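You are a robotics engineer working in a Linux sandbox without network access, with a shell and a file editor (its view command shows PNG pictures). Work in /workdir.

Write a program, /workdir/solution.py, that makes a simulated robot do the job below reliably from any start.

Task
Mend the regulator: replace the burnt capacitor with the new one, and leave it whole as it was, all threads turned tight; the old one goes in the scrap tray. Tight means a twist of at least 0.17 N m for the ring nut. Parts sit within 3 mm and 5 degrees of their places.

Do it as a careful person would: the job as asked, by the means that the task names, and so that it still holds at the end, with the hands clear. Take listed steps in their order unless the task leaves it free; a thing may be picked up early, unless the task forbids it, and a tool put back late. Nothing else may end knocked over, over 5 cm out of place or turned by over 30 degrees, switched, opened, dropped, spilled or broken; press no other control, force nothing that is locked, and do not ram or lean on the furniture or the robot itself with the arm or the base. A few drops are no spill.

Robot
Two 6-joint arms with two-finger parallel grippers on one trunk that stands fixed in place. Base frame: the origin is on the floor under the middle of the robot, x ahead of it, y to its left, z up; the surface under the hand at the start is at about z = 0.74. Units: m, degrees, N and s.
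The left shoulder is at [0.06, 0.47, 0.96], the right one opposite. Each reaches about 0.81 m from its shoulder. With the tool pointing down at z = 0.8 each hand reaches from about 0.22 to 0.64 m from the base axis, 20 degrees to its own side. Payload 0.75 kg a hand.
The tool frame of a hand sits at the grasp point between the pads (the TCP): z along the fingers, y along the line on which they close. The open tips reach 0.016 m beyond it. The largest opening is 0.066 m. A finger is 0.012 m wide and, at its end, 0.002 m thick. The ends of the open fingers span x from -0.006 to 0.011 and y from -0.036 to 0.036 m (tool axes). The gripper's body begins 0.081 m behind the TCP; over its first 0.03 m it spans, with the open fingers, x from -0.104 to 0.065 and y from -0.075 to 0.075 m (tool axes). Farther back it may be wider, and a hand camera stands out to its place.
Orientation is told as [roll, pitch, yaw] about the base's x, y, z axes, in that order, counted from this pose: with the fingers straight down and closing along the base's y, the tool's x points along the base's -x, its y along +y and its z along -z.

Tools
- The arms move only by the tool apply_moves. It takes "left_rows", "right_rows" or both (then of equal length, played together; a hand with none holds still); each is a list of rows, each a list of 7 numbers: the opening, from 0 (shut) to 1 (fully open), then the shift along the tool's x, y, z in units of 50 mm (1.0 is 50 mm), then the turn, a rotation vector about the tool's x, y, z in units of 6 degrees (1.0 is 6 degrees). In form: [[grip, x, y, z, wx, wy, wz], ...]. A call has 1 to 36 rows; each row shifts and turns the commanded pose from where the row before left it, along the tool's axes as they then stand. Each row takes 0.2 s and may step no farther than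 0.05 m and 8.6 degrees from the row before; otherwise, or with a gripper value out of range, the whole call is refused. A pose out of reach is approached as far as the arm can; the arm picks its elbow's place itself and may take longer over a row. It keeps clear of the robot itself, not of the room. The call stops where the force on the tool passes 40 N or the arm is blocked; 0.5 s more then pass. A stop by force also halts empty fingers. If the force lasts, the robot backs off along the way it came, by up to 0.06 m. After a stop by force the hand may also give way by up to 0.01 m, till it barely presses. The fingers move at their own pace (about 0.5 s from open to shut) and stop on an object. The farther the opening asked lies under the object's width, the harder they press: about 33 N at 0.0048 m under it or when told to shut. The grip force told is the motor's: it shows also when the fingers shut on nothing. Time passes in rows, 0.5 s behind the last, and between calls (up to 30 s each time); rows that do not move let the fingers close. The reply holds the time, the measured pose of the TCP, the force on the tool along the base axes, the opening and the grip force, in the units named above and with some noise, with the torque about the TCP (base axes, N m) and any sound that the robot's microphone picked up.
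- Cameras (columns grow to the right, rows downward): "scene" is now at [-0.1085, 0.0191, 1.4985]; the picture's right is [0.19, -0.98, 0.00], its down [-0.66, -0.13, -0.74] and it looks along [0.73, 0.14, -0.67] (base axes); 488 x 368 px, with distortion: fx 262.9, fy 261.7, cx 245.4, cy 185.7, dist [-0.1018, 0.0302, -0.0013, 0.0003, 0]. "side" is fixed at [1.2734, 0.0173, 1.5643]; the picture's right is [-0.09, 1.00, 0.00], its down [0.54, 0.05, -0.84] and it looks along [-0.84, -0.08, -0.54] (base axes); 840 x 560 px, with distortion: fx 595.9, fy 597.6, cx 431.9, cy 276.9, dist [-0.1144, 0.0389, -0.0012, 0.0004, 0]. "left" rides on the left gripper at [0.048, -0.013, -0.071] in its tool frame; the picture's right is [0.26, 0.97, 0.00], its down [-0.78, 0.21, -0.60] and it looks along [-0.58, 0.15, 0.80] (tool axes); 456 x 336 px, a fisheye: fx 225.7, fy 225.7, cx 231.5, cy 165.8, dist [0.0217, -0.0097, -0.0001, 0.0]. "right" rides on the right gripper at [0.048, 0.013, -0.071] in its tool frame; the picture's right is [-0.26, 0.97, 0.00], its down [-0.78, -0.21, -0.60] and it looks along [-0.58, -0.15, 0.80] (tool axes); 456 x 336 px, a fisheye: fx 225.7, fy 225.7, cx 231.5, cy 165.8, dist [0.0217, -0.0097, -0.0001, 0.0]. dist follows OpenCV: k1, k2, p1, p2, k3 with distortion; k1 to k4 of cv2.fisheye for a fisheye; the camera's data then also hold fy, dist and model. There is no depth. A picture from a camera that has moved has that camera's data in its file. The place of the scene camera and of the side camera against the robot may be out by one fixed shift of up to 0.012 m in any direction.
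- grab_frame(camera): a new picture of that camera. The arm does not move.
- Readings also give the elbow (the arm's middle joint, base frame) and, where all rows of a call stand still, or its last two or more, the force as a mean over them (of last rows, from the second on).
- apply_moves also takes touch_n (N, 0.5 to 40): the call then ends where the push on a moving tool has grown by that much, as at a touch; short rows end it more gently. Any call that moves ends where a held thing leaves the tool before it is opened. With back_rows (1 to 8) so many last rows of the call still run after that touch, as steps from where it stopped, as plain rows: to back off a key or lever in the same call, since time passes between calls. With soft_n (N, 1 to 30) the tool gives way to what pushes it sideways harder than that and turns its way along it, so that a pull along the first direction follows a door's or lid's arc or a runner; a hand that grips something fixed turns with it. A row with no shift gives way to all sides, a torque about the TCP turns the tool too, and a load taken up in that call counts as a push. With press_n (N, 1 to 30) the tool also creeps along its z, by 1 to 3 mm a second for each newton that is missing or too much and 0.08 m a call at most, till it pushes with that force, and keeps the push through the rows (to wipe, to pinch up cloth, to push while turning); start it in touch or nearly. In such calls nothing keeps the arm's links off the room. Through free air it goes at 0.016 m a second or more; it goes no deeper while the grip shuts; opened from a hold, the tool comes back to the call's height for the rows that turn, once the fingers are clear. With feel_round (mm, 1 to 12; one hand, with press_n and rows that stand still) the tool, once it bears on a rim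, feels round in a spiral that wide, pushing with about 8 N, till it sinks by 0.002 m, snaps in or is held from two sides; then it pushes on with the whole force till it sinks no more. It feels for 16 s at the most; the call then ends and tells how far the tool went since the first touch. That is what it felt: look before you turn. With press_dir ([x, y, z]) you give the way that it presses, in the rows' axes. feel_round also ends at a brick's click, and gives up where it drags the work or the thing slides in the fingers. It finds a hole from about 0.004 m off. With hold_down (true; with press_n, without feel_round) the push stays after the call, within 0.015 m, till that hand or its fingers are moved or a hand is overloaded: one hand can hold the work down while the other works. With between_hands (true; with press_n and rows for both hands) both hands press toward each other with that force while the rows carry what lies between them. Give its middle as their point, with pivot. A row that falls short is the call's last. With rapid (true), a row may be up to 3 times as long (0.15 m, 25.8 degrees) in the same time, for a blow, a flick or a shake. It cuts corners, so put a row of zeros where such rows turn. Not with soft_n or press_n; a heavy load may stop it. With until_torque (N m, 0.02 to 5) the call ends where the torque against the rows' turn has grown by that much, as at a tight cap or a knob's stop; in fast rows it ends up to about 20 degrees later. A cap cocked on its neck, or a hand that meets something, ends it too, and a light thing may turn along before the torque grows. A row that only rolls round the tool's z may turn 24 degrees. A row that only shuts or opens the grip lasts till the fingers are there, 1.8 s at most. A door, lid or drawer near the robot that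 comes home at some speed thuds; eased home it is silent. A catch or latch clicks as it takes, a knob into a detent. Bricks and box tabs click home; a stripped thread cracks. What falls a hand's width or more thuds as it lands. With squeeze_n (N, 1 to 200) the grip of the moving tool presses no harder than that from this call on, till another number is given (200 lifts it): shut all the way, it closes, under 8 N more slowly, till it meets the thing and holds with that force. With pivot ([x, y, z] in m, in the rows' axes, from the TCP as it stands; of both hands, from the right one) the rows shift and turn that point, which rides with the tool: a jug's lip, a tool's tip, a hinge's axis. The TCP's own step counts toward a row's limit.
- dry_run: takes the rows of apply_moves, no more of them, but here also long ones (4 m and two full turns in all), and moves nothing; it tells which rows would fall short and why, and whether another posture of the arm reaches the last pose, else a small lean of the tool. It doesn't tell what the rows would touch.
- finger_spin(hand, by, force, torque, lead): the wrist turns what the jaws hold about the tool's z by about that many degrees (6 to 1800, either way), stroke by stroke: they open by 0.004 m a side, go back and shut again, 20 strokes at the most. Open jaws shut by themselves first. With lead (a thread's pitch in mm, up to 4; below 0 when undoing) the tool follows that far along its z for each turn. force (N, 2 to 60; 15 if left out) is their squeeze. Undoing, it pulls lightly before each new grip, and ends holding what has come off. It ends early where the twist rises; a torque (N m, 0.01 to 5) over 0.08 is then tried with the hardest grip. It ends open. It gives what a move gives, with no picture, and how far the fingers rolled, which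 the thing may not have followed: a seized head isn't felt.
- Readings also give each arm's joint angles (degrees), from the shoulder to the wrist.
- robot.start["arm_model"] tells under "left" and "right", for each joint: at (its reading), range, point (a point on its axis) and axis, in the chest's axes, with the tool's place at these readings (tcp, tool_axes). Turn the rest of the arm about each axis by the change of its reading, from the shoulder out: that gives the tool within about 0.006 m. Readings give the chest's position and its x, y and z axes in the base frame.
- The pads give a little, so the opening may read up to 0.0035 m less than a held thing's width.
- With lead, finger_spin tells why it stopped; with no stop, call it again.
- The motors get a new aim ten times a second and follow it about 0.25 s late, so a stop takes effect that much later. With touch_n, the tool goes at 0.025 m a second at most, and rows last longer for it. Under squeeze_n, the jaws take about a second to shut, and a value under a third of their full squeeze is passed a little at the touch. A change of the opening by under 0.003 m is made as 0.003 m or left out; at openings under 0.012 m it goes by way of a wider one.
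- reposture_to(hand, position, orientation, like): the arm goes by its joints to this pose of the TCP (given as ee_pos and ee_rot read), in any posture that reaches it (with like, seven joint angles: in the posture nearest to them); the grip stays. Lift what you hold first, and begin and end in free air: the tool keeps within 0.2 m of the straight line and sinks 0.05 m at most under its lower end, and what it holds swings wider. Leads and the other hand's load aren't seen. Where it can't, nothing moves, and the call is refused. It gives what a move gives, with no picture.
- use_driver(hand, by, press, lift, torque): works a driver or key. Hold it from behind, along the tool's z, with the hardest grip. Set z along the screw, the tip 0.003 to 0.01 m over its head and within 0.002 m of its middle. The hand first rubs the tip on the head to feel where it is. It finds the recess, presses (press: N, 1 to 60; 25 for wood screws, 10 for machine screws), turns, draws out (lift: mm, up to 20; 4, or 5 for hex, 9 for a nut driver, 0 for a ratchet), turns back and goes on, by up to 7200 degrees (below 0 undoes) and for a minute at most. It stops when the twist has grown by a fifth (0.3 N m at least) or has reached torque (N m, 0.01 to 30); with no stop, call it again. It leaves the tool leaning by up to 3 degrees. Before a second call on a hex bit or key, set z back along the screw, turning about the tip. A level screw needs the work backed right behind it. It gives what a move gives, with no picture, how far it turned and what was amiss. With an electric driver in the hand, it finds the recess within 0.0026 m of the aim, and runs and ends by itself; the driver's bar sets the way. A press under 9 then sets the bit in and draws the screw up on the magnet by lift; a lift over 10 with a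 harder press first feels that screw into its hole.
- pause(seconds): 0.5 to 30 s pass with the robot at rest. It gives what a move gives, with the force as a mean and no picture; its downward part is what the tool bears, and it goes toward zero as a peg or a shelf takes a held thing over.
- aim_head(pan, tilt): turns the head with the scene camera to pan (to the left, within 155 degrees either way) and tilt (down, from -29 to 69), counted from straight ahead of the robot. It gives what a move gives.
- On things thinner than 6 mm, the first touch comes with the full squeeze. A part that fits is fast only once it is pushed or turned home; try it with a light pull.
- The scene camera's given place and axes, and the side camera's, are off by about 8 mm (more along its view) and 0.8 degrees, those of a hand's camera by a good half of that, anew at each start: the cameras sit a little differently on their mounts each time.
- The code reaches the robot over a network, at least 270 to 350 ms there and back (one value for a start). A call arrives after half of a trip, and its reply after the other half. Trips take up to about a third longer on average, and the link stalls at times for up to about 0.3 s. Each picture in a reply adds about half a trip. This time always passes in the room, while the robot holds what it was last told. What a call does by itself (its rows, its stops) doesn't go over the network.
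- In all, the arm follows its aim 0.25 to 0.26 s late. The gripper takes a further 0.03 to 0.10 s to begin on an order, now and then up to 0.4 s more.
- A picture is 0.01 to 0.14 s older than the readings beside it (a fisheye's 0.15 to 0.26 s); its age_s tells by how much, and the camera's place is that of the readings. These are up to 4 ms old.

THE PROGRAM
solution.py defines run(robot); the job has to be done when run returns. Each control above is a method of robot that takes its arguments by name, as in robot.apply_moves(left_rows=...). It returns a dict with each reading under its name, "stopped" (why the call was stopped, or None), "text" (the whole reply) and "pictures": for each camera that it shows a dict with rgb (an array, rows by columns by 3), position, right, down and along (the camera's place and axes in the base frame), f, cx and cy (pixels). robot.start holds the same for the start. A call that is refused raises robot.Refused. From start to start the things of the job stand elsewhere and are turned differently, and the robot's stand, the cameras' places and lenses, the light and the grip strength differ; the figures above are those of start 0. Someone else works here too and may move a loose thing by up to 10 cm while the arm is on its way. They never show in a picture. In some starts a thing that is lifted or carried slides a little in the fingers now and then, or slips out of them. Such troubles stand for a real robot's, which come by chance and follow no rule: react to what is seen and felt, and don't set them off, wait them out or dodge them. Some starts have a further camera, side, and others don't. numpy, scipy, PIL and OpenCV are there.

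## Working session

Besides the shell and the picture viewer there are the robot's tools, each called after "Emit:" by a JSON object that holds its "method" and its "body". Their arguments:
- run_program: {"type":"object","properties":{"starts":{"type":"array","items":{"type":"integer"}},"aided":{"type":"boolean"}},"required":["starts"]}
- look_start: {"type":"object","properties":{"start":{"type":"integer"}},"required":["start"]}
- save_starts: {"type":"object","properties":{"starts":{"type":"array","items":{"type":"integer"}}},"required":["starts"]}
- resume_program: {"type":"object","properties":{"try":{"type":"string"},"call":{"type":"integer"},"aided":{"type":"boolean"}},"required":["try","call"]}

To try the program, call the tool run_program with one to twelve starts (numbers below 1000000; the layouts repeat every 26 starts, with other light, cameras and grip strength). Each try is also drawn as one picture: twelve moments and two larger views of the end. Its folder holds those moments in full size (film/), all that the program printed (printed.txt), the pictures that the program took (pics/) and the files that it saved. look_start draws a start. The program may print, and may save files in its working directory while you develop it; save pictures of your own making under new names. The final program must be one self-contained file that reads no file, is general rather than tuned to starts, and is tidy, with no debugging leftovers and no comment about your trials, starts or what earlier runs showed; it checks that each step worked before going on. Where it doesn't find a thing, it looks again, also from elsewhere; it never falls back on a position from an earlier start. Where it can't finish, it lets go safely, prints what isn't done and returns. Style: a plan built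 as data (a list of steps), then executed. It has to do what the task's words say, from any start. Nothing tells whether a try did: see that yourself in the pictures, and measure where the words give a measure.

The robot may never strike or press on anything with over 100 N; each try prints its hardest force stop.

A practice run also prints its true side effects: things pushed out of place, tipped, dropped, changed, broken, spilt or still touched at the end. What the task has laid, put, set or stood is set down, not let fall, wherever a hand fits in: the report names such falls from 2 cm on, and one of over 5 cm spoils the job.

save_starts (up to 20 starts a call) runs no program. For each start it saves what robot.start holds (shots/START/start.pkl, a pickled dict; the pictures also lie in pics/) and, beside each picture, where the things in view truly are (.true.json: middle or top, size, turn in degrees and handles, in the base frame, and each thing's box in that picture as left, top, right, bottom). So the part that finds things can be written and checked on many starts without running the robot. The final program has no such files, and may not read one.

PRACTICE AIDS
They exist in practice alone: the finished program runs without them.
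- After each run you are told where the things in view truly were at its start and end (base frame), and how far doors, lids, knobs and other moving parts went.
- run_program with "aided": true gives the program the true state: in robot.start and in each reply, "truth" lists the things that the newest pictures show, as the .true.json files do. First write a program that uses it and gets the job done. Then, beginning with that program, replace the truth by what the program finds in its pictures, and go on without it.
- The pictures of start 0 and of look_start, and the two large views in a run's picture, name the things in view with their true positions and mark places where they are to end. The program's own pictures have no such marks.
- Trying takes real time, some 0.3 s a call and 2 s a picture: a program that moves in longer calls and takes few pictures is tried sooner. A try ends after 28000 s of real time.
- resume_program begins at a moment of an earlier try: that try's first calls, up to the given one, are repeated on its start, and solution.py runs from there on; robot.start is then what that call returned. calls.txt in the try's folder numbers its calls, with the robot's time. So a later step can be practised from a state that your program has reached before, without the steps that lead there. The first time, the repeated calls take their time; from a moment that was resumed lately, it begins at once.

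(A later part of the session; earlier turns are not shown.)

View /workdir/v/a.png

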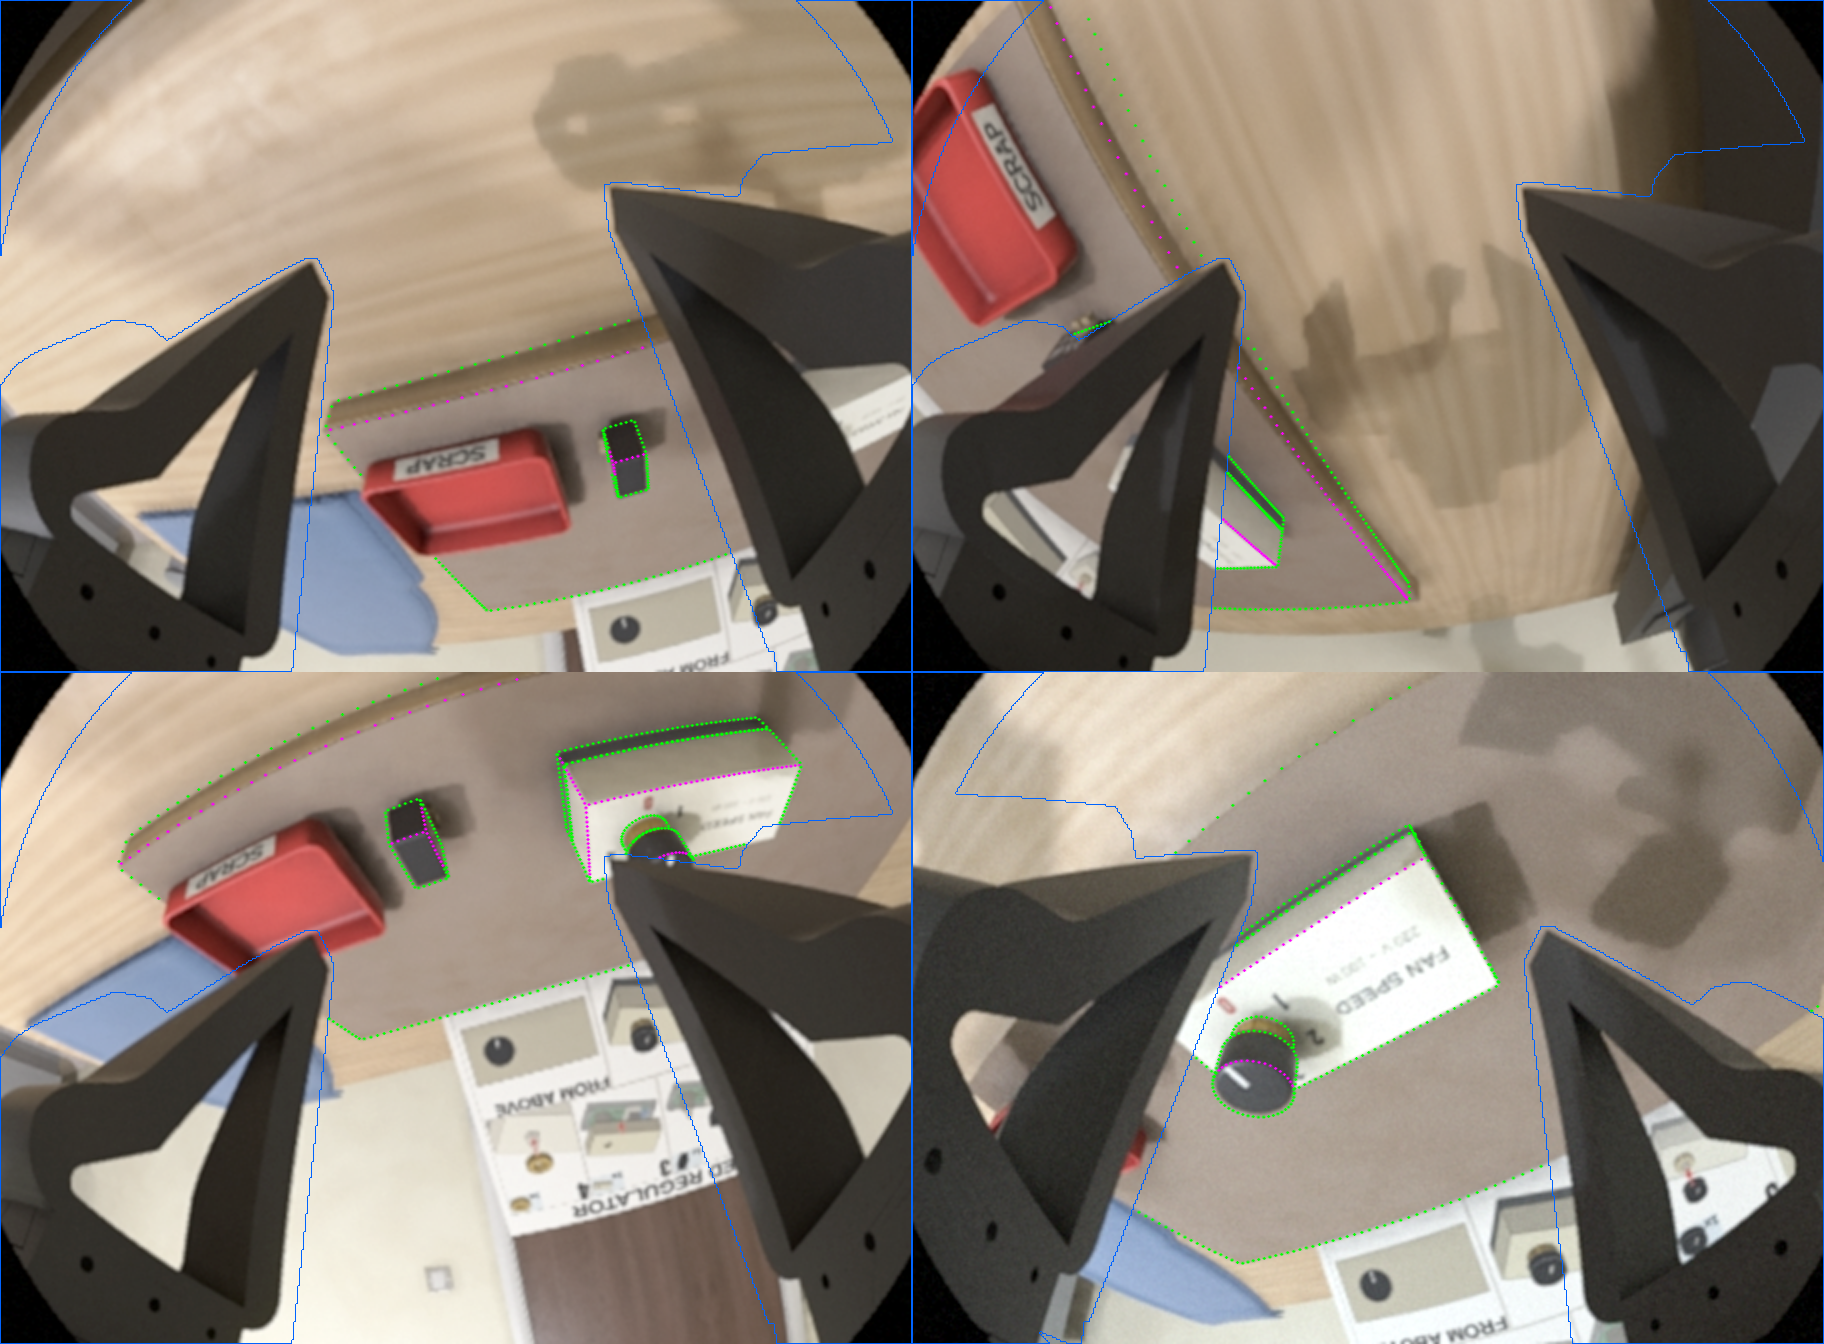

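```bash
cd /workdir; ls; ls dev runs 2>/dev/null; wc -l dev/*.py; cat dev/mk.sh
```

```text
dev
pics
runs
shots
solution.py
start0
v
dev:
dbg.py
e1.py
e2.py
e3.py
e4.py
e5.py
e6.py
f1.py
fing.pkl
fing.py
g1.py
kin0.py
lib0.py
lib1.py
mk.sh
mont.py
t1.py
t2.py
t3.py
t4.py
t5.py
t6.py
t7.py
trk0.py
v1.py
vis0.py

runs:
003_start0
004_start0
005_start0
006_start1
006_start6
006_start8
007_start0
007_start10
007_start4
007_start9
008_start0
   19 dev/dbg.py
   20 dev/e1.py
   18 dev/e2.py
   19 dev/e3.py
   12 dev/e4.py
   19 dev/e5.py
   13 dev/e6.py
   60 dev/f1.py
   71 dev/fing.py
   84 dev/g1.py
   29 dev/kin0.py
   44 dev/lib0.py
   38 dev/lib1.py
   11 dev/mont.py
    7 dev/t1.py
   13 dev/t2.py
   11 dev/t3.py
    9 dev/t4.py
   26 dev/t5.py
   10 dev/t6.py
   27 dev/t7.py
   60 dev/trk0.py
  233 dev/v1.py
   39 dev/vis0.py
  892 total
cat lib0.py kin0.py vis0.py trk0.py lib1.py $1 | grep -v '^from vis0' > ../solution.py
```

```bash
cd /workdir/dev; cat g1.py v1.py f1.py
```

```text
import numpy as np
import cv2
from scipy.ndimage import map_coordinates
from scipy.spatial.transform import Rotation

MM = 0.001
UP = np.array([0.0, 0.0, 1.0])


# ---------------------------------------------------------------- poses (4 x 4 matrices)

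def frame(p=(0, 0, 0), R=np.eye(3)):
    T = np.eye(4)
    T[:3, :3], T[:3, 3] = R, p
    return T


def shift(x=0.0, y=0.0, z=0.0):
    return frame((x, y, z))


def turn(axis, degrees):
    return frame(R=Rotation.from_euler(axis, degrees, degrees=True).as_matrix())


def inv(T):
    return frame(-T[:3, :3].T @ T[:3, 3], T[:3, :3].T)


def apply(T, points):
    return np.asarray(points) @ T[:3, :3].T + T[:3, 3]


def unit(v):
    return v / (np.linalg.norm(v, axis=-1, keepdims=True) + 1e-12)


def rotvec(R):
    return Rotation.from_matrix(R).as_rotvec()


def nudged(T, d):
    """T shifted by d[:3] and turned by d[3:] about its own origin, both in the outer axes."""
    return frame(T[:3, 3] + d[:3], Rotation.from_rotvec(d[3:]).as_matrix() @ T[:3, :3])


def between(A, B):
    """The nudge that takes A to B."""
    return np.r_[B[:3, 3] - A[:3, 3], rotvec(B[:3, :3] @ A[:3, :3].T)]


def gap(A, B):
    """Distance (m) and angle (degrees) between two poses."""
    d = between(A, B)
    return np.linalg.norm(d[:3]), np.degrees(np.linalg.norm(d[3:]))


def yaw_of(T):
    return np.degrees(np.arctan2(T[1, 0] - T[0, 1], T[0, 0] + T[1, 1]))


def tilt_of(T):
    return np.degrees(np.arccos(np.clip(T[2, 2], -1, 1)))


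def standing(x, y, z, yaw):
    return shift(x, y, z) @ turn('z', yaw)


def wrap(degrees, period=360.0):
    return (degrees + period / 2) % period - period / 2


def nearest_rotation(M):
    u, _, vt = np.linalg.svd(np.asarray(M, float))
    return u @ vt


def spread(mm, degrees):
    """Standard deviations of a pose, as a nudge."""
    return np.r_[np.broadcast_to(mm, 3) * MM, np.radians(np.broadcast_to(degrees, 3))]


DOWN = frame(R=np.diag([-1.0, 1.0, -1.0]))


# ---------------------------------------------------------------- pictures

def features(rgb):
    """Log brightness and two log colour ratios; shadows hardly change the ratios."""
    v = np.log(np.asarray(rgb, np.float32) + 20.0)
    return np.stack([v.mean(-1), 4 * (v[..., 0] - v[..., 1]), 3 * (v[..., 1] - v[..., 2])], -1)


COLOURS = {
    'unknown': (128, 128, 128), 'table': (200, 170, 128), 'board': (150, 126, 110), 'cream': (215, 213, 185),
    'slate': (60, 63, 68), 'black': (42, 42, 44), 'brass': (175, 135, 55), 'red': (200, 52, 52),
    'green': (45, 100, 65), 'white': (225, 223, 210), 'blue': (45, 85, 160), 'steel': (150, 150, 150),
}
MATERIALS = list(COLOURS)
SHADES = features(np.array(list(COLOURS.values())))


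class Picture:
    def __init__(self, data):
        self.data = data
        self.rgb = np.asarray(data['rgb'])
        self.size = self.rgb.shape[:2]
        self.feat = features(cv2.GaussianBlur(self.rgb.astype(np.float32), (0, 0), 0.7))
        self.told = frame(data['position'], nearest_rotation(np.array([data[k] for k in ('right', 'down', 'along')]).T))
        self.blocked = np.zeros(self.size, bool)
        if data['model'] == 'fisheye':
            v, u = np.indices(self.size)
            self.blocked = np.hypot(u - data['cx'], v - data['cy']) > 1.04 * data['f']

    def project(self, X):
        """Pixels of points that are given in the camera's axes."""
        d, k = self.data, self.data['dist']
        if d['model'] == 'fisheye':
            r = np.hypot(X[..., 0], X[..., 1]) + 1e-12
            th = np.arctan2(r, X[..., 2])
            t2 = np.minimum(th * th, 3.0)
            s = th * (1 + t2 * (k[0] + t2 * (k[1] + t2 * (k[2] + t2 * k[3])))) / r
            a, b = X[..., 0] * s, X[..., 1] * s
        else:
            z = np.maximum(X[..., 2], 1e-3)
            x, y = X[..., 0] / z, X[..., 1] / z
            r2 = np.minimum(x * x + y * y, 4.0)
            s = 1 + r2 * (k[0] + r2 * (k[1] + r2 * k[4]))
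            a = x * s + 2 * k[2] * x * y + k[3] * (r2 + 2 * x * x)
            b = y * s + k[2] * (r2 + 2 * y * y) + 2 * k[3] * x * y
        return np.stack([d['f'] * a + d['cx'], d['fy'] * b + d['cy']], -1)

    def open_at(self, uv):
        """Which pixels lie inside the picture and clear of the fingers."""
        u, v = np.round(uv[..., 0]).astype(int), np.round(uv[..., 1]).astype(int)
        inside = (u > 2) & (u < self.size[1] - 3) & (v > 2) & (v < self.size[0] - 3)
        return inside & ~self.blocked[np.where(inside, v, 0), np.where(inside, u, 0)]

    def sample(self, uv):
        flat = uv.reshape(-1, uv.shape[-2], 2).astype(np.float32)
        return cv2.remap(self.feat, flat, None, cv2.INTER_LINEAR, borderMode=cv2.BORDER_REPLICATE).reshape(*uv.shape[:-1], 3)


# ---------------------------------------------------------------- shapes

class Box:
    def __init__(self, x, y, z, material, step=3.0):
        self.lo, self.hi = np.array([x, y, z], float).T * MM
        self.material = MATERIALS.index(material)
        points, along = [np.zeros((0, 3))], [np.zeros((0, 3))]
        for a in range(3 if step else 0):
            n = max(1, int((self.hi[a] - self.lo[a]) / (step * MM)))
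            for i in (self.lo, self.hi):
                for j in (self.lo, self.hi):
                    p = np.empty((n, 3))
                    p[:, a] = self.lo[a] + (np.arange(n) + 0.5) / n * (self.hi[a] - self.lo[a])
                    p[:, (a + 1) % 3], p[:, (a + 2) % 3] = i[(a + 1) % 3], j[(a + 2) % 3]
                    points.append(p)
                    along.append(np.tile(np.eye(3)[a], (n, 1)))
        self.points, self.along = np.vstack(points), np.vstack(along)

    def edges(self, eye):
        return self.points, self.along

    def hit(self, eye, rays):
        rays = np.where(abs(rays) < 1e-9, 1e-9, rays)
        a, b = (self.lo - eye) / rays, (self.hi - eye) / rays
        near = np.minimum(a, b)
        t = near.max(1)
        return np.where((t < np.maximum(a, b).min(1)) & (t > 0), t, np.inf), near.argmax(1)


class Drum:
    """An upright cylinder."""

    def __init__(self, x, radius, z, material, step=2.0):
        self.centre, self.radius, self.z = np.array([x, 0.0]) * MM, radius * MM, np.array(z, float) * MM
        self.material, self.step = MATERIALS.index(material), step

    def edges(self, eye):
        if not self.step:
            return np.zeros((0, 3)), np.zeros((0, 3))
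        n = max(8, int(2 * np.pi * self.radius / (self.step * MM)))
        m = max(1, int((self.z[1] - self.z[0]) / (self.step * MM)))
        ring = np.arange(n) * 2 * np.pi / n
        d = eye[:2] - self.centre
        side = np.arctan2(d[1], d[0]) + np.array([-1, 1]) * np.arccos(min(1.0, self.radius / (np.hypot(*d) + 1e-9)))
        a = np.r_[ring, ring, np.repeat(side, m)]
        z = np.r_[np.repeat(self.z, n), np.tile(self.z[0] + (np.arange(m) + 0.5) / m * (self.z[1] - self.z[0]), 2)]
        along = np.c_[-np.sin(a), np.cos(a), 0 * a]
        along[2 * n:] = UP
        return np.c_[self.centre + self.radius * np.c_[np.cos(a), np.sin(a)], z], along

    def hit(self, eye, rays):
        o = eye[:2] - self.centre
        a, b = (rays[:, :2] ** 2).sum(1) + 1e-12, rays[:, :2] @ o
        disc = b * b - a * (o @ o - self.radius ** 2)
        root = np.sqrt(np.maximum(disc, 0))
        caps = (self.z - eye[2]) / np.where(abs(rays[:, 2:]) < 1e-9, 1e-9, rays[:, 2:])
        wall = (-b - root) / a
        t = np.maximum(wall, caps.min(1))
        inside = (disc > 0) & (t < np.minimum((-b + root) / a, caps.max(1))) & (t > 0)
        return np.where(inside, t, np.inf), np.where(wall == t, 0, 2)


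def cast(scene, eye, rays):
    """Range, material and a face number of what each ray meets first. A scene is a list of (shapes, pose)."""
    depth, material, face = np.full(len(rays), np.inf), np.zeros(len(rays), int), np.zeros(len(rays), int)
    for shapes, pose in scene:
        o, r = apply(inv(pose), eye), rays @ pose[:3, :3]
        for shape in shapes:
            t, f = shape.hit(o, r)
            nearer = t < depth
            depth[nearer], material[nearer], face[nearer] = t[nearer], shape.material, f[nearer]
    return depth, material, face


def outline(pic, camera, shapes, pose, scene):
    """The edge points of some shapes that the camera should see, in the shapes' axes, with the way that
    they run and the change of colour across them (zero where it isn't known)."""
    eye = camera[:3, 3]
    parts = [s.edges(apply(inv(pose), eye)) for s in shapes]
    P, D = np.vstack([p for p, _ in parts]), np.vstack([d for _, d in parts])
    keep = pic.open_at(pic.project(apply(inv(camera) @ pose, P)))
    P, D = P[keep], D[keep]
    rays = apply(pose, P) - eye
    dist = np.linalg.norm(rays, axis=1)
    rays = unit(rays)
    across = np.cross(rays, D @ pose[:3, :3].T)
    n, wide = len(P), 1.2 / pic.data['f'] * unit(across)
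    depth, material, face = (v.reshape(3, n) for v in cast(scene, eye, np.vstack([rays + wide, rays - wide, rays])))
    step = (material[0] != material[1]) | (face[0] != face[1]) | (abs(np.minimum(depth[0], 9) - np.minimum(depth[1], 9)) > 0.03 * dist)
    keep = (depth[2] > dist - 0.7 * MM) & step & (np.linalg.norm(across, axis=1) > 0.15) & (depth[:2].min(0) > 0.9 * dist)
    change = (SHADES[material[0]] - SHADES[material[1]]) * (material[:2] > 0).all(0)[:, None]
    return P[keep], D[keep], change[keep]


def image_edges(pic, T, P, D):
    """Pixels, tangents and normals of edge points under the pose T (shapes in the camera's axes)."""
    X = apply(T, P)
    uv = pic.project(X)
    tangent = unit(pic.project(X + 1e-4 * D @ T[:3, :3].T) - uv)
    return uv, tangent, np.c_[-tangent[:, 1], tangent[:, 0]]


def likeness(step, change):
    """How much a measured colour step looks like the edge that is expected: 0 to 1."""
    size = np.linalg.norm(change, axis=-1)
    along = (step * unit(change)).sum(-1)
    cosine = along / (np.linalg.norm(step, axis=-1) + 1e-6)
    known = np.tanh(np.maximum(along, 0) / (0.1 + 0.25 * size)) * np.clip(cosine / 0.6, 0, 1)
    return np.where(size > 0, known, 0.5 * np.tanh(abs(step[..., 0]) / 0.12))


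def edge_profiles(pic, uv, tangent, normal, change, reach):
    """Likeness and strength of the colour step along each point's normal, every half pixel within reach."""
    s = np.arange(-2 * reach - 4, 2 * reach + 5) / 2
    line = uv[:, None] + s[None, :, None] * normal[:, None]
    colour = sum(pic.sample(line + k * tangent[:, None]) for k in (-1.3, 0, 1.3)) / 3
    step = colour[:, 6:] - colour[:, :-6]
    fine = (colour[:, 4:-2] - colour[:, 2:-4]) * [1, 0.5, 0.5]
    strength = np.linalg.norm(fine, axis=-1)
    return s[3:-3], likeness(step, change[:, None]) * pic.open_at(line[:, 3:-3]), strength


def match_edges(pic, uv, tangent, normal, change, reach):
    """For each point, the best edge nearby: its place in the picture and its likeness."""
    s, like, strength = edge_profiles(pic, uv, tangent, normal, change, reach)
    mid = strength[:, 1:-1]
    peak = (mid >= strength[:, 2:]) & (mid > strength[:, :-2])
    score = like[:, 1:-1] * peak * np.sqrt(mid / (mid.max(1, keepdims=True) + 1e-6))
    i, rows = (score * np.exp(-0.5 * (s[1:-1] / reach) ** 2)).argmax(1) + 1, np.arange(len(uv))
    a, b, c = strength[rows, i - 1], strength[rows, i], strength[rows, i + 1]
    offset = s[i] + 0.5 * np.clip(0.5 * (a - c) / np.minimum(a - 2 * b + c, -1e-9), -1, 1)
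    return uv + offset[:, None] * normal, like[rows, i] * peak[rows, i - 1]


class Fit:
    """One rigid thing in a fit: its shapes, its pose, and where it is believed to be, with what spread."""

    def __init__(self, shapes, pose, sigma):
        self.shapes, self.pose, self.prior, self.sigma = shapes, pose, pose, sigma
        self.score, self.count, self.error = 0.0, 0, sigma


def refine(pic, tool, mount, things, backdrop, reaches):
    """Moves the tool (a Fit that carries the camera at mount) and the things till their edges lie on the picture's."""
    fits = [tool] + things
    for reach in reaches:
        scene = [(t.shapes, t.pose) for t in things] + backdrop
        found = []
        for t in things:
            P, D, change = outline(pic, tool.pose @ mount, t.shapes, t.pose, scene)
            t.count, t.score = len(P), 0.0
            if len(P):
                uv, tangent, normal = image_edges(pic, inv(tool.pose @ mount) @ t.pose, P, D)
                found.append((t, P, normal, np.where(change.any(1), 1.0, 0.5), *match_edges(pic, uv, tangent, normal, change, reach)))
        for _ in range(3):
            weight = np.concatenate([f.sigma for f in fits]) ** -2.0
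            A, b = np.diag(weight), weight * np.concatenate([between(f.pose, f.prior) for f in fits])
            view = inv(tool.pose @ mount)
            for t, P, normal, best, target, like in found:
                W = apply(t.pose, P)
                uv = pic.project(apply(view, W))
                miss = ((target - uv) * normal).sum(1)
                g = np.stack([((pic.project(apply(view, W + 1e-5 * e)) - uv) * normal).sum(1) / 1e-5 for e in np.eye(3)], 1)
                J, k = np.zeros((len(P), len(b))), 6 * fits.index(t)
                J[:, :6] = -np.c_[g, np.cross(W - tool.pose[:3, 3], g)]
                J[:, k:k + 6] = np.c_[g, np.cross(W - t.pose[:3, 3], g)]
                w = like ** 2 / (1 + (miss / (0.3 * reach)) ** 2) / (0.5 * reach) ** 2
                A += J.T @ (J * w[:, None])
                b += J.T @ (w * miss)
                t.score = float((like * np.exp(-0.5 * (miss / 0.9) ** 2)).sum() / best.sum())
            cov = np.linalg.inv(A)
            for f, d, e in zip(fits, (cov @ b).reshape(-1, 6), np.sqrt(np.diag(cov)).reshape(-1, 6)):
                f.pose, f.error = nudged(f.pose, d), e


# ---------------------------------------------------------------- the fingers in a hand's own camera

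# Corners of a finger in the tool's axes (mm), y counted from its pad: far edge, tip, near edge.
FINGER_LINES = [((-21.1, 5.6, -40.0), (-0.9, 0.0, 16.0), 24), ((-0.9, 0.0, 16.0), (8.7, 0.1, 16.1), 5),
                ((8.7, 2.1, 16.3), (15.1, 15.3, -15.0), 14)]
FINGER_HULLS = [
    [(-0.9, 0, 16), (8.7, 0, 16.2), (8.7, 2.1, 16.3), (-30, 7, -62), (-30, 30, -62), (17.5, 4, -27), (17.5, 21, -27)],
    [(20 + 10.5 * np.cos(a), y, -38.5 + 10.5 * np.sin(a)) for a in np.arange(12) * np.pi / 6 for y in (5, 29)]
    + [(x, y, -66) for x in (-30, 26) for y in (7, 45)],
]


def finger_edges(width):
    P, D = [], []
    for side in (-1, 1):
        for a, b, n in FINGER_LINES:
            a, b = np.array(a) * MM, np.array(b) * MM
            margin = min(0.25, 2 * MM / np.linalg.norm(b - a))
            P.append((a + np.linspace(margin, 1 - margin, n)[:, None] * (b - a) + [0, width / 2, 0]) * [1, side, 1])
            D.append(np.tile(unit(b - a) * [1, side, 1] * side, (n, 1)))
    return np.vstack(P), np.vstack(D)


def mask_fingers(pic, mount, width):
    mask = np.zeros(pic.size, np.uint8)
    t = np.linspace(0, 1, 6)[:, None, None, None]
    for side in (-1, 1):
        for hull in FINGER_HULLS:
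            corners = (np.array(hull) * MM + [0, width / 2, 0]) * [1, side, 1]
            points = (corners[None, :, None] * t + corners[None, None, :] * (1 - t)).reshape(-1, 3)
            cv2.fillConvexPoly(mask, cv2.convexHull(np.round(pic.project(apply(inv(mount), points))).astype(np.int32)), 1)
    pic.blocked = pic.blocked | (cv2.dilate(mask, np.ones((5, 5), np.uint8)) > 0)


def fit_mount(pic, nominal, width):
    """Where the camera sits on the tool, from the outlines of the dark fingers. Also gives the share that matched."""
    P, D = finger_edges(width)
    value = cv2.GaussianBlur(pic.rgb.max(2).astype(np.float32), (0, 0), 0.7)
    weight, mount, rows = spread(4.5, 0.4) ** -2.0, nominal, np.arange(len(P))
    for reach in (36, 20, 10, 5, 3):
        uv, _, normal = image_edges(pic, inv(mount), P, D)
        s = np.arange(-reach - 3, reach + 3.01, 0.25)
        line = uv[:, None] - s[None, :, None] * normal[:, None]
        profile = map_coordinates(value, [line[..., 1], line[..., 0]], order=1, mode='nearest')
        rise = profile[:, 8:] - profile[:, :-8]
        inside = np.pad(profile, ((0, 0), (8, 0)), mode='edge')[:, :rise.shape[1]]
        score = rise * np.clip((100 - inside) / 30, 0.01, 1)
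        i = np.clip(score.argmax(1), 2, rise.shape[1] - 3)
        a, b, c = rise[rows, i - 2], rise[rows, i], rise[rows, i + 2]
        offset = s[i + 4] + 0.5 * np.clip(0.5 * (a - c) / np.minimum(a - 2 * b + c, -1e-9), -1, 1)
        target, like = uv - offset[:, None] * normal, np.clip(score[rows, i] / 25, 0, 1)
        for soften in (4, 2, 1, 1):
            uv = pic.project(apply(inv(mount), P))
            miss = ((target - uv) * normal).sum(1)
            J = np.stack([((pic.project(apply(inv(nudged(mount, 1e-5 * e)), P)) - uv) * normal).sum(1) / 1e-5 for e in np.eye(6)], 1)
            w = like / (1 + (miss / (0.12 * reach * soften)) ** 2) / (0.15 * reach) ** 2
            mount = nudged(mount, np.linalg.solve(J.T @ (J * w[:, None]) + np.diag(weight), J.T @ (w * miss) + weight * between(mount, nominal)))
    return mount, float((like * (abs(miss) < 0.8)).mean())
```

```bash
cd /workdir/dev; cat lib0.py kin0.py lib1.py dbg.py t7.py
```

```text
import numpy as np, cv2, pickle, time
import builtins
def print(*a, **k):
    with open("dbg.txt", "a") as f: builtins.print(*a, **k, file=f)
from scipy.spatial.transform import Rotation as Rot
DOWN = np.diag([-1.0, 1.0, -1.0])
def rpy2R(rpy): return Rot.from_euler('xyz', rpy, degrees=True).as_matrix() @ DOWN
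def R2rpy(R): return Rot.from_matrix(R @ DOWN).as_euler('xyz', degrees=True)
def pose(r, hand): return np.array(r[hand+'_ee_pos'], float), rpy2R(r[hand+'_ee_rot'])
def rows_to(p0, R0, p1, R1, grip, step=0.03, turn=6.0, nmin=1):
    rv = Rot.from_matrix(R0.T @ R1).as_rotvec()
    n = int(max(nmin, np.ceil(np.linalg.norm(p1-p0)/step), np.ceil(np.degrees(np.linalg.norm(rv))/turn)))
    rows = []; R = R0
    for i in range(n):
        d = R.T @ (p1-p0)/n
        rows.append([grip, *(d/0.05), *(np.degrees(rv)/n/6)])
        R = R @ Rot.from_rotvec(rv/n).as_matrix()
    return [[float(v) for v in r] for r in rows]
LOG = []
class H:
    def __init__(s, robot, hand):
        s.robot, s.hand = robot, hand
        s.r = robot.start
        s.p, s.R = pose(s.r, hand); s.g = min(1.0, s.r[hand+'_width']/0.066)
    def rec(s, r, tag=''):
        s.r = r
        p, R = pose(r, s.hand)
        print(f"[{tag}] t={r['time_s']} cmd {np.round(s.p,4)} {np.round(R2rpy(s.R),1)} got {p} {r[s.hand+'_ee_rot']} d={np.round((p-s.p)*1000,1)} F={r[s.hand+'_wrist_force']} T={r[s.hand+'_ft_torque']} w={r[s.hand+'_width']} gf={r[s.hand+'_grasp_force']} q={r[s.hand+'_joint angles']} stop={r['stopped']} pics={list(r.get('pictures',{}))}")
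        LOG.append((tag, s.hand, s.p.copy(), s.R.copy(), r))
        return r
    def go(s, p=None, R=None, g=None, step=0.03, turn=6.0, nmin=1, tag='go', **kw):
        p = s.p if p is None else np.array(p, float); R = s.R if R is None else R
        if g is not None: s.g = g
        rows = rows_to(s.p, s.R, p, R, s.g, step, turn, nmin)
        s.p, s.R = p, R
        for i in range(0, len(rows), 36):
            r = s.robot.apply_moves(**{s.hand+'_rows': rows[i:i+36]}, **kw)
        return s.rec(r, tag)
    def shot(s, tag, cam=None):
        r = s.robot.grab_frame(camera=cam or s.hand)
        LOG.append((tag, s.hand, s.p.copy(), s.R.copy(), r))
        return r
def dump():
    pickle.dump(LOG, open('log.pkl', 'wb'))
import numpy as np
from scipy.spatial.transform import Rotation as Rot
class Kin:
    def __init__(s, start, hand):
        m = start['arm_model'][hand]; k = [0,1,3,4,5,6]
        s.q0 = np.radians(np.array(m['at'])[k]); s.lim = np.radians(np.array(m['range'])[k])
        c = np.array(start['chest position'])
        s.pt = np.array(m['point'])[k] + c; s.ax = np.array(m['axis'])[k]; s.ax /= np.linalg.norm(s.ax,axis=1,keepdims=True)
        s.p0 = np.array(m['tcp']) + c
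        u,_,vt = np.linalg.svd(np.array(m['tool_axes']).T); s.R0 = u@vt
    def fk(s, q, jac=False):
        R = np.eye(3); t = np.zeros(3); A=[]; O=[]
        for a, o, d in zip(s.ax, s.pt, q - s.q0):
            A.append(R@a); O.append(R@o+t)
            Q = Rot.from_rotvec(a*d).as_matrix()
            t = t + R@(o - Q@o); R = R@Q
        p = R@s.p0+t; Rt = R@s.R0
        if not jac: return p, Rt
        A=np.array(A); O=np.array(O)
        return p, Rt, np.vstack([np.cross(A, p-O).T, A.T])
    def ik(s, p, R, q):
        q = np.array(q, float)
        for _ in range(50):
            p1,R1,J = s.fk(q, True)
            e = np.r_[p-p1, Rot.from_matrix(R@R1.T).as_rotvec()]
            if np.abs(e).max()<1e-7: break
            d = np.linalg.solve(J.T@J+1e-6*np.eye(6), J.T@e); q += d*min(1,0.3/np.abs(d).max())
        return q
def qread(r, hand): return np.radians(np.array(r[hand+'_joint angles'])[[0,1,3,4,5,6]])
np.set_printoptions(suppress=True, linewidth=200, precision=2)
WID = np.radians([0.26, 1.7, 1.05, 0.5, 0.65, 0.3])
class A(H):
    def __init__(s, robot, hand):
        super().__init__(robot, hand)
        s.K = Kin(robot.start, hand); s.mid = np.radians([0, -0.5, 0, 0, 0, 0.0])
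        s.dp = np.zeros(3); s.dR = np.eye(3); s.verbose = True
    def qm(s): return s.K.ik(*pose(s.r, s.hand), qread(s.r, s.hand))
    def true(s):
        p, R = pose(s.r, s.hand); return p + s.dp, s.dR @ R
    def rec(s, r, tag=''):
        s.r = r; p, R = s.true(); h = s.hand
        print(f"[{tag}] t={r['time_s']} true {np.round(p*1000,1)} {np.round(R2rpy(R),1)} c-m={np.round((s.p-pose(r,h)[0])*1000,1)} F={r[h+'_wrist_force']} T={r[h+'_ft_torque']} w={r[h+'_width']} gf={r[h+'_grasp_force']} stop={r['stopped']}")
        extra = [l for l in r['text'].split('\n') if not l.startswith(('left_','right_','time_s','chest','head',"left joints","right joints"))]
        if extra: print('    >>', extra)
        LOG.append((tag, s.hand, s.p.copy(), s.R.copy(), r))
        return r
    def servo(s, p, R, n=4, tol=0.0006, g=None, tag='servo', **kw):
        p = np.array(p, float) - s.dp; R = s.dR.T @ R
        for i in range(n):
            qm = s.qm(); qt = s.K.ik(p, R, qm); d = qt - qm
            pm, Rm = pose(s.r, s.hand)
            if i and np.linalg.norm(pm-p) < tol and Rot.from_matrix(Rm.T@R).magnitude() < np.radians(0.4): break
            sg = np.clip(d/np.radians(0.06), -1, 1)
            qc = qt + s.mid + sg*WID/2
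            s.go(*s.K.fk(qc), g=g, tag=tag, **kw)
            q2 = s.qm(); moved = (q2-qm)*np.sign(d) > np.radians(0.12)
            err = qt - q2
            s.mid += np.where(moved, err, np.where(abs(sg) == 1, err*0.8, 0))
    def sync(s, g=None):
        s.p, s.R = pose(s.r, s.hand)
    def look(s, P, T, occl, tag='look'):
        pic = s.shot(tag)['pictures'][s.hand]
        p0, R0 = campose(pic); pm, Rm = pose(s.r, s.hand)
        g = (pm + s.dp + s.dR@(p0-pm), s.dR@R0)
        p, R = fit(pic, P, T, occl, g)
        s.dR = R@R0.T; s.dp = p - s.dR@(p0-pm) - pm
        print('look', np.round(s.dp*1000,1), np.round(Rot.from_matrix(s.dR).as_rotvec(degrees=True),2))
import pickle, glob, sys
np.set_printoptions(suppress=True, linewidth=200, precision=2)
def reading(r,h): return frame(r[h+'_ee_pos'], Rotation.from_euler('xyz', r[h+'_ee_rot'], degrees=True).as_matrix()) @ DOWN
def show(pic, camera, scene, sc=2, gamma=0.8, only=None, mask=True):
    im = cv2.resize(((pic.rgb[:,:,::-1]/255.)**gamma*255).astype(np.uint8), None, fx=sc, fy=sc, interpolation=cv2.INTER_CUBIC)
    if mask:
        cs,_ = cv2.findContours(cv2.resize(pic.blocked.astype(np.uint8),None,fx=sc,fy=sc,interpolation=cv2.INTER_NEAREST), cv2.RETR_LIST, cv2.CHAIN_APPROX_SIMPLE); cv2.drawContours(im, cs, -1, (255,100,0), 1)
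    for shapes, pose in (only or scene):
        P,D,ch = outline(pic, camera, shapes, pose, scene)
        if not len(P): continue
        uv = (pic.project(apply(inv(camera)@pose, P))+0.5)*sc-0.5
        for u,c in zip(uv,ch): cv2.circle(im, tuple(np.round(u*16).astype(int)), 14, (0,255,0) if c.any() else (255,0,255), -1, cv2.LINE_AA, 4)
    return im
def grid(ims, cols=2, out='/workdir/v/a.png'):
    ims=list(ims); h=max(i.shape[0] for i in ims); w=max(i.shape[1] for i in ims)
    ims=[cv2.copyMakeBorder(i,0,h-i.shape[0],0,w-i.shape[1],0) for i in ims]
    while len(ims)%cols: ims.append(np.zeros_like(ims[0]))
    cv2.imwrite(out, np.vstack([np.hstack(ims[i:i+cols]) for i in range(0,len(ims),cols)]))
def mmdeg(d): return np.r_[d[:3]*1000, np.degrees(d[3:])]
for f in ('g1','v1','f1','dbg'): exec(open(f+'.py').read())
from kin0 import Kin, qread
import time
BOARD=[Box((-300,300),(-160,160),(0,24),'board',8)]
REG=[Box((-60,60),(-29,29),(0,11),'slate'),Box((-60,60),(-29,29),(11,42),'cream'),Drum(30,12.5,(42,51),'brass'),Drum(30,14.7,(53,68.5),'black')]
TRAY=[Box((-55,55),(-45,45),(0,25),'red',0)]; CAP=[Box((-9,9),(-18,18),(7,31),'black')]
TABLE=[Box((-2000,2000),(-2000,2000),(-10,0),'table',0)]
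ims=[]
for s in (0,4,9,10):
    st=pickle.load(open(f'../shots/{s}/start.pkl','rb')); L=pickle.load(open(f'../runs/007_start{s}/log.pkl','rb'))
    X,Y={0:(.442,.215),4:(.442,.115),9:(.492,.115),10:(.442,.065)}[s]
    M={};C={}
    for h in ('left','right'):
        pic=Picture(st['pictures'][h]); nom=inv(reading(st,h))@pic.told; M[h],sc=fit_mount(pic,nom,0.066); print(s,h,mmdeg(between(nom,M[h])),sc); C[h]=np.zeros(6)
    for i,l in enumerate(L):
        if l[0]!='cal': continue
        h=l[1]; r=L[i-1][4]; pic=Picture(l[4]['pictures'][h]); mask_fingers(pic,M[h],r[h+'_width']); rd=reading(r,h)
        tool=Fit(None,nudged(rd,C[h]),spread(8,3)); z=spread(.001,.001)
        th=[Fit(BOARD,standing(X+.085,Y,.74,-90),z),Fit(REG,standing(X,Y,.764,-90),z),Fit(CAP,standing(X-.015,Y-.14,.766,-90),z)]
        bd=[(TRAY,standing(X,Y-.235,.764,-90)),(TABLE,shift(z=.74))]
        t0=time.time(); refine(pic,tool,M[h],th,bd,(24,16,10,6,3,2,2)); d=between(rd,tool.pose)
        if th[0].score>0.4: C[h]=d
        K=Kin(st,h); q=qread(r,h); dq=np.degrees(K.ik(tool.pose[:3,3],tool.pose[:3,:3],q)-K.ik(rd[:3,3],rd[:3,:3],q))
        if s!=0 or h=='right': print('  ',h[0],np.round(r[h+'_ee_rot']).astype(int),'d',mmdeg(d).round(1),'dq',dq.round(1),'sc',np.round([t.score for t in th],1),'err',mmdeg(tool.error).round(1)[:3])
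        if s==9: ims.append(show(pic,tool.pose@M[h],[(t.shapes,t.pose) for t in th]+bd))
print(time.time()-t0)
grid([ims[i] for i in (0,8,11,16)])
```

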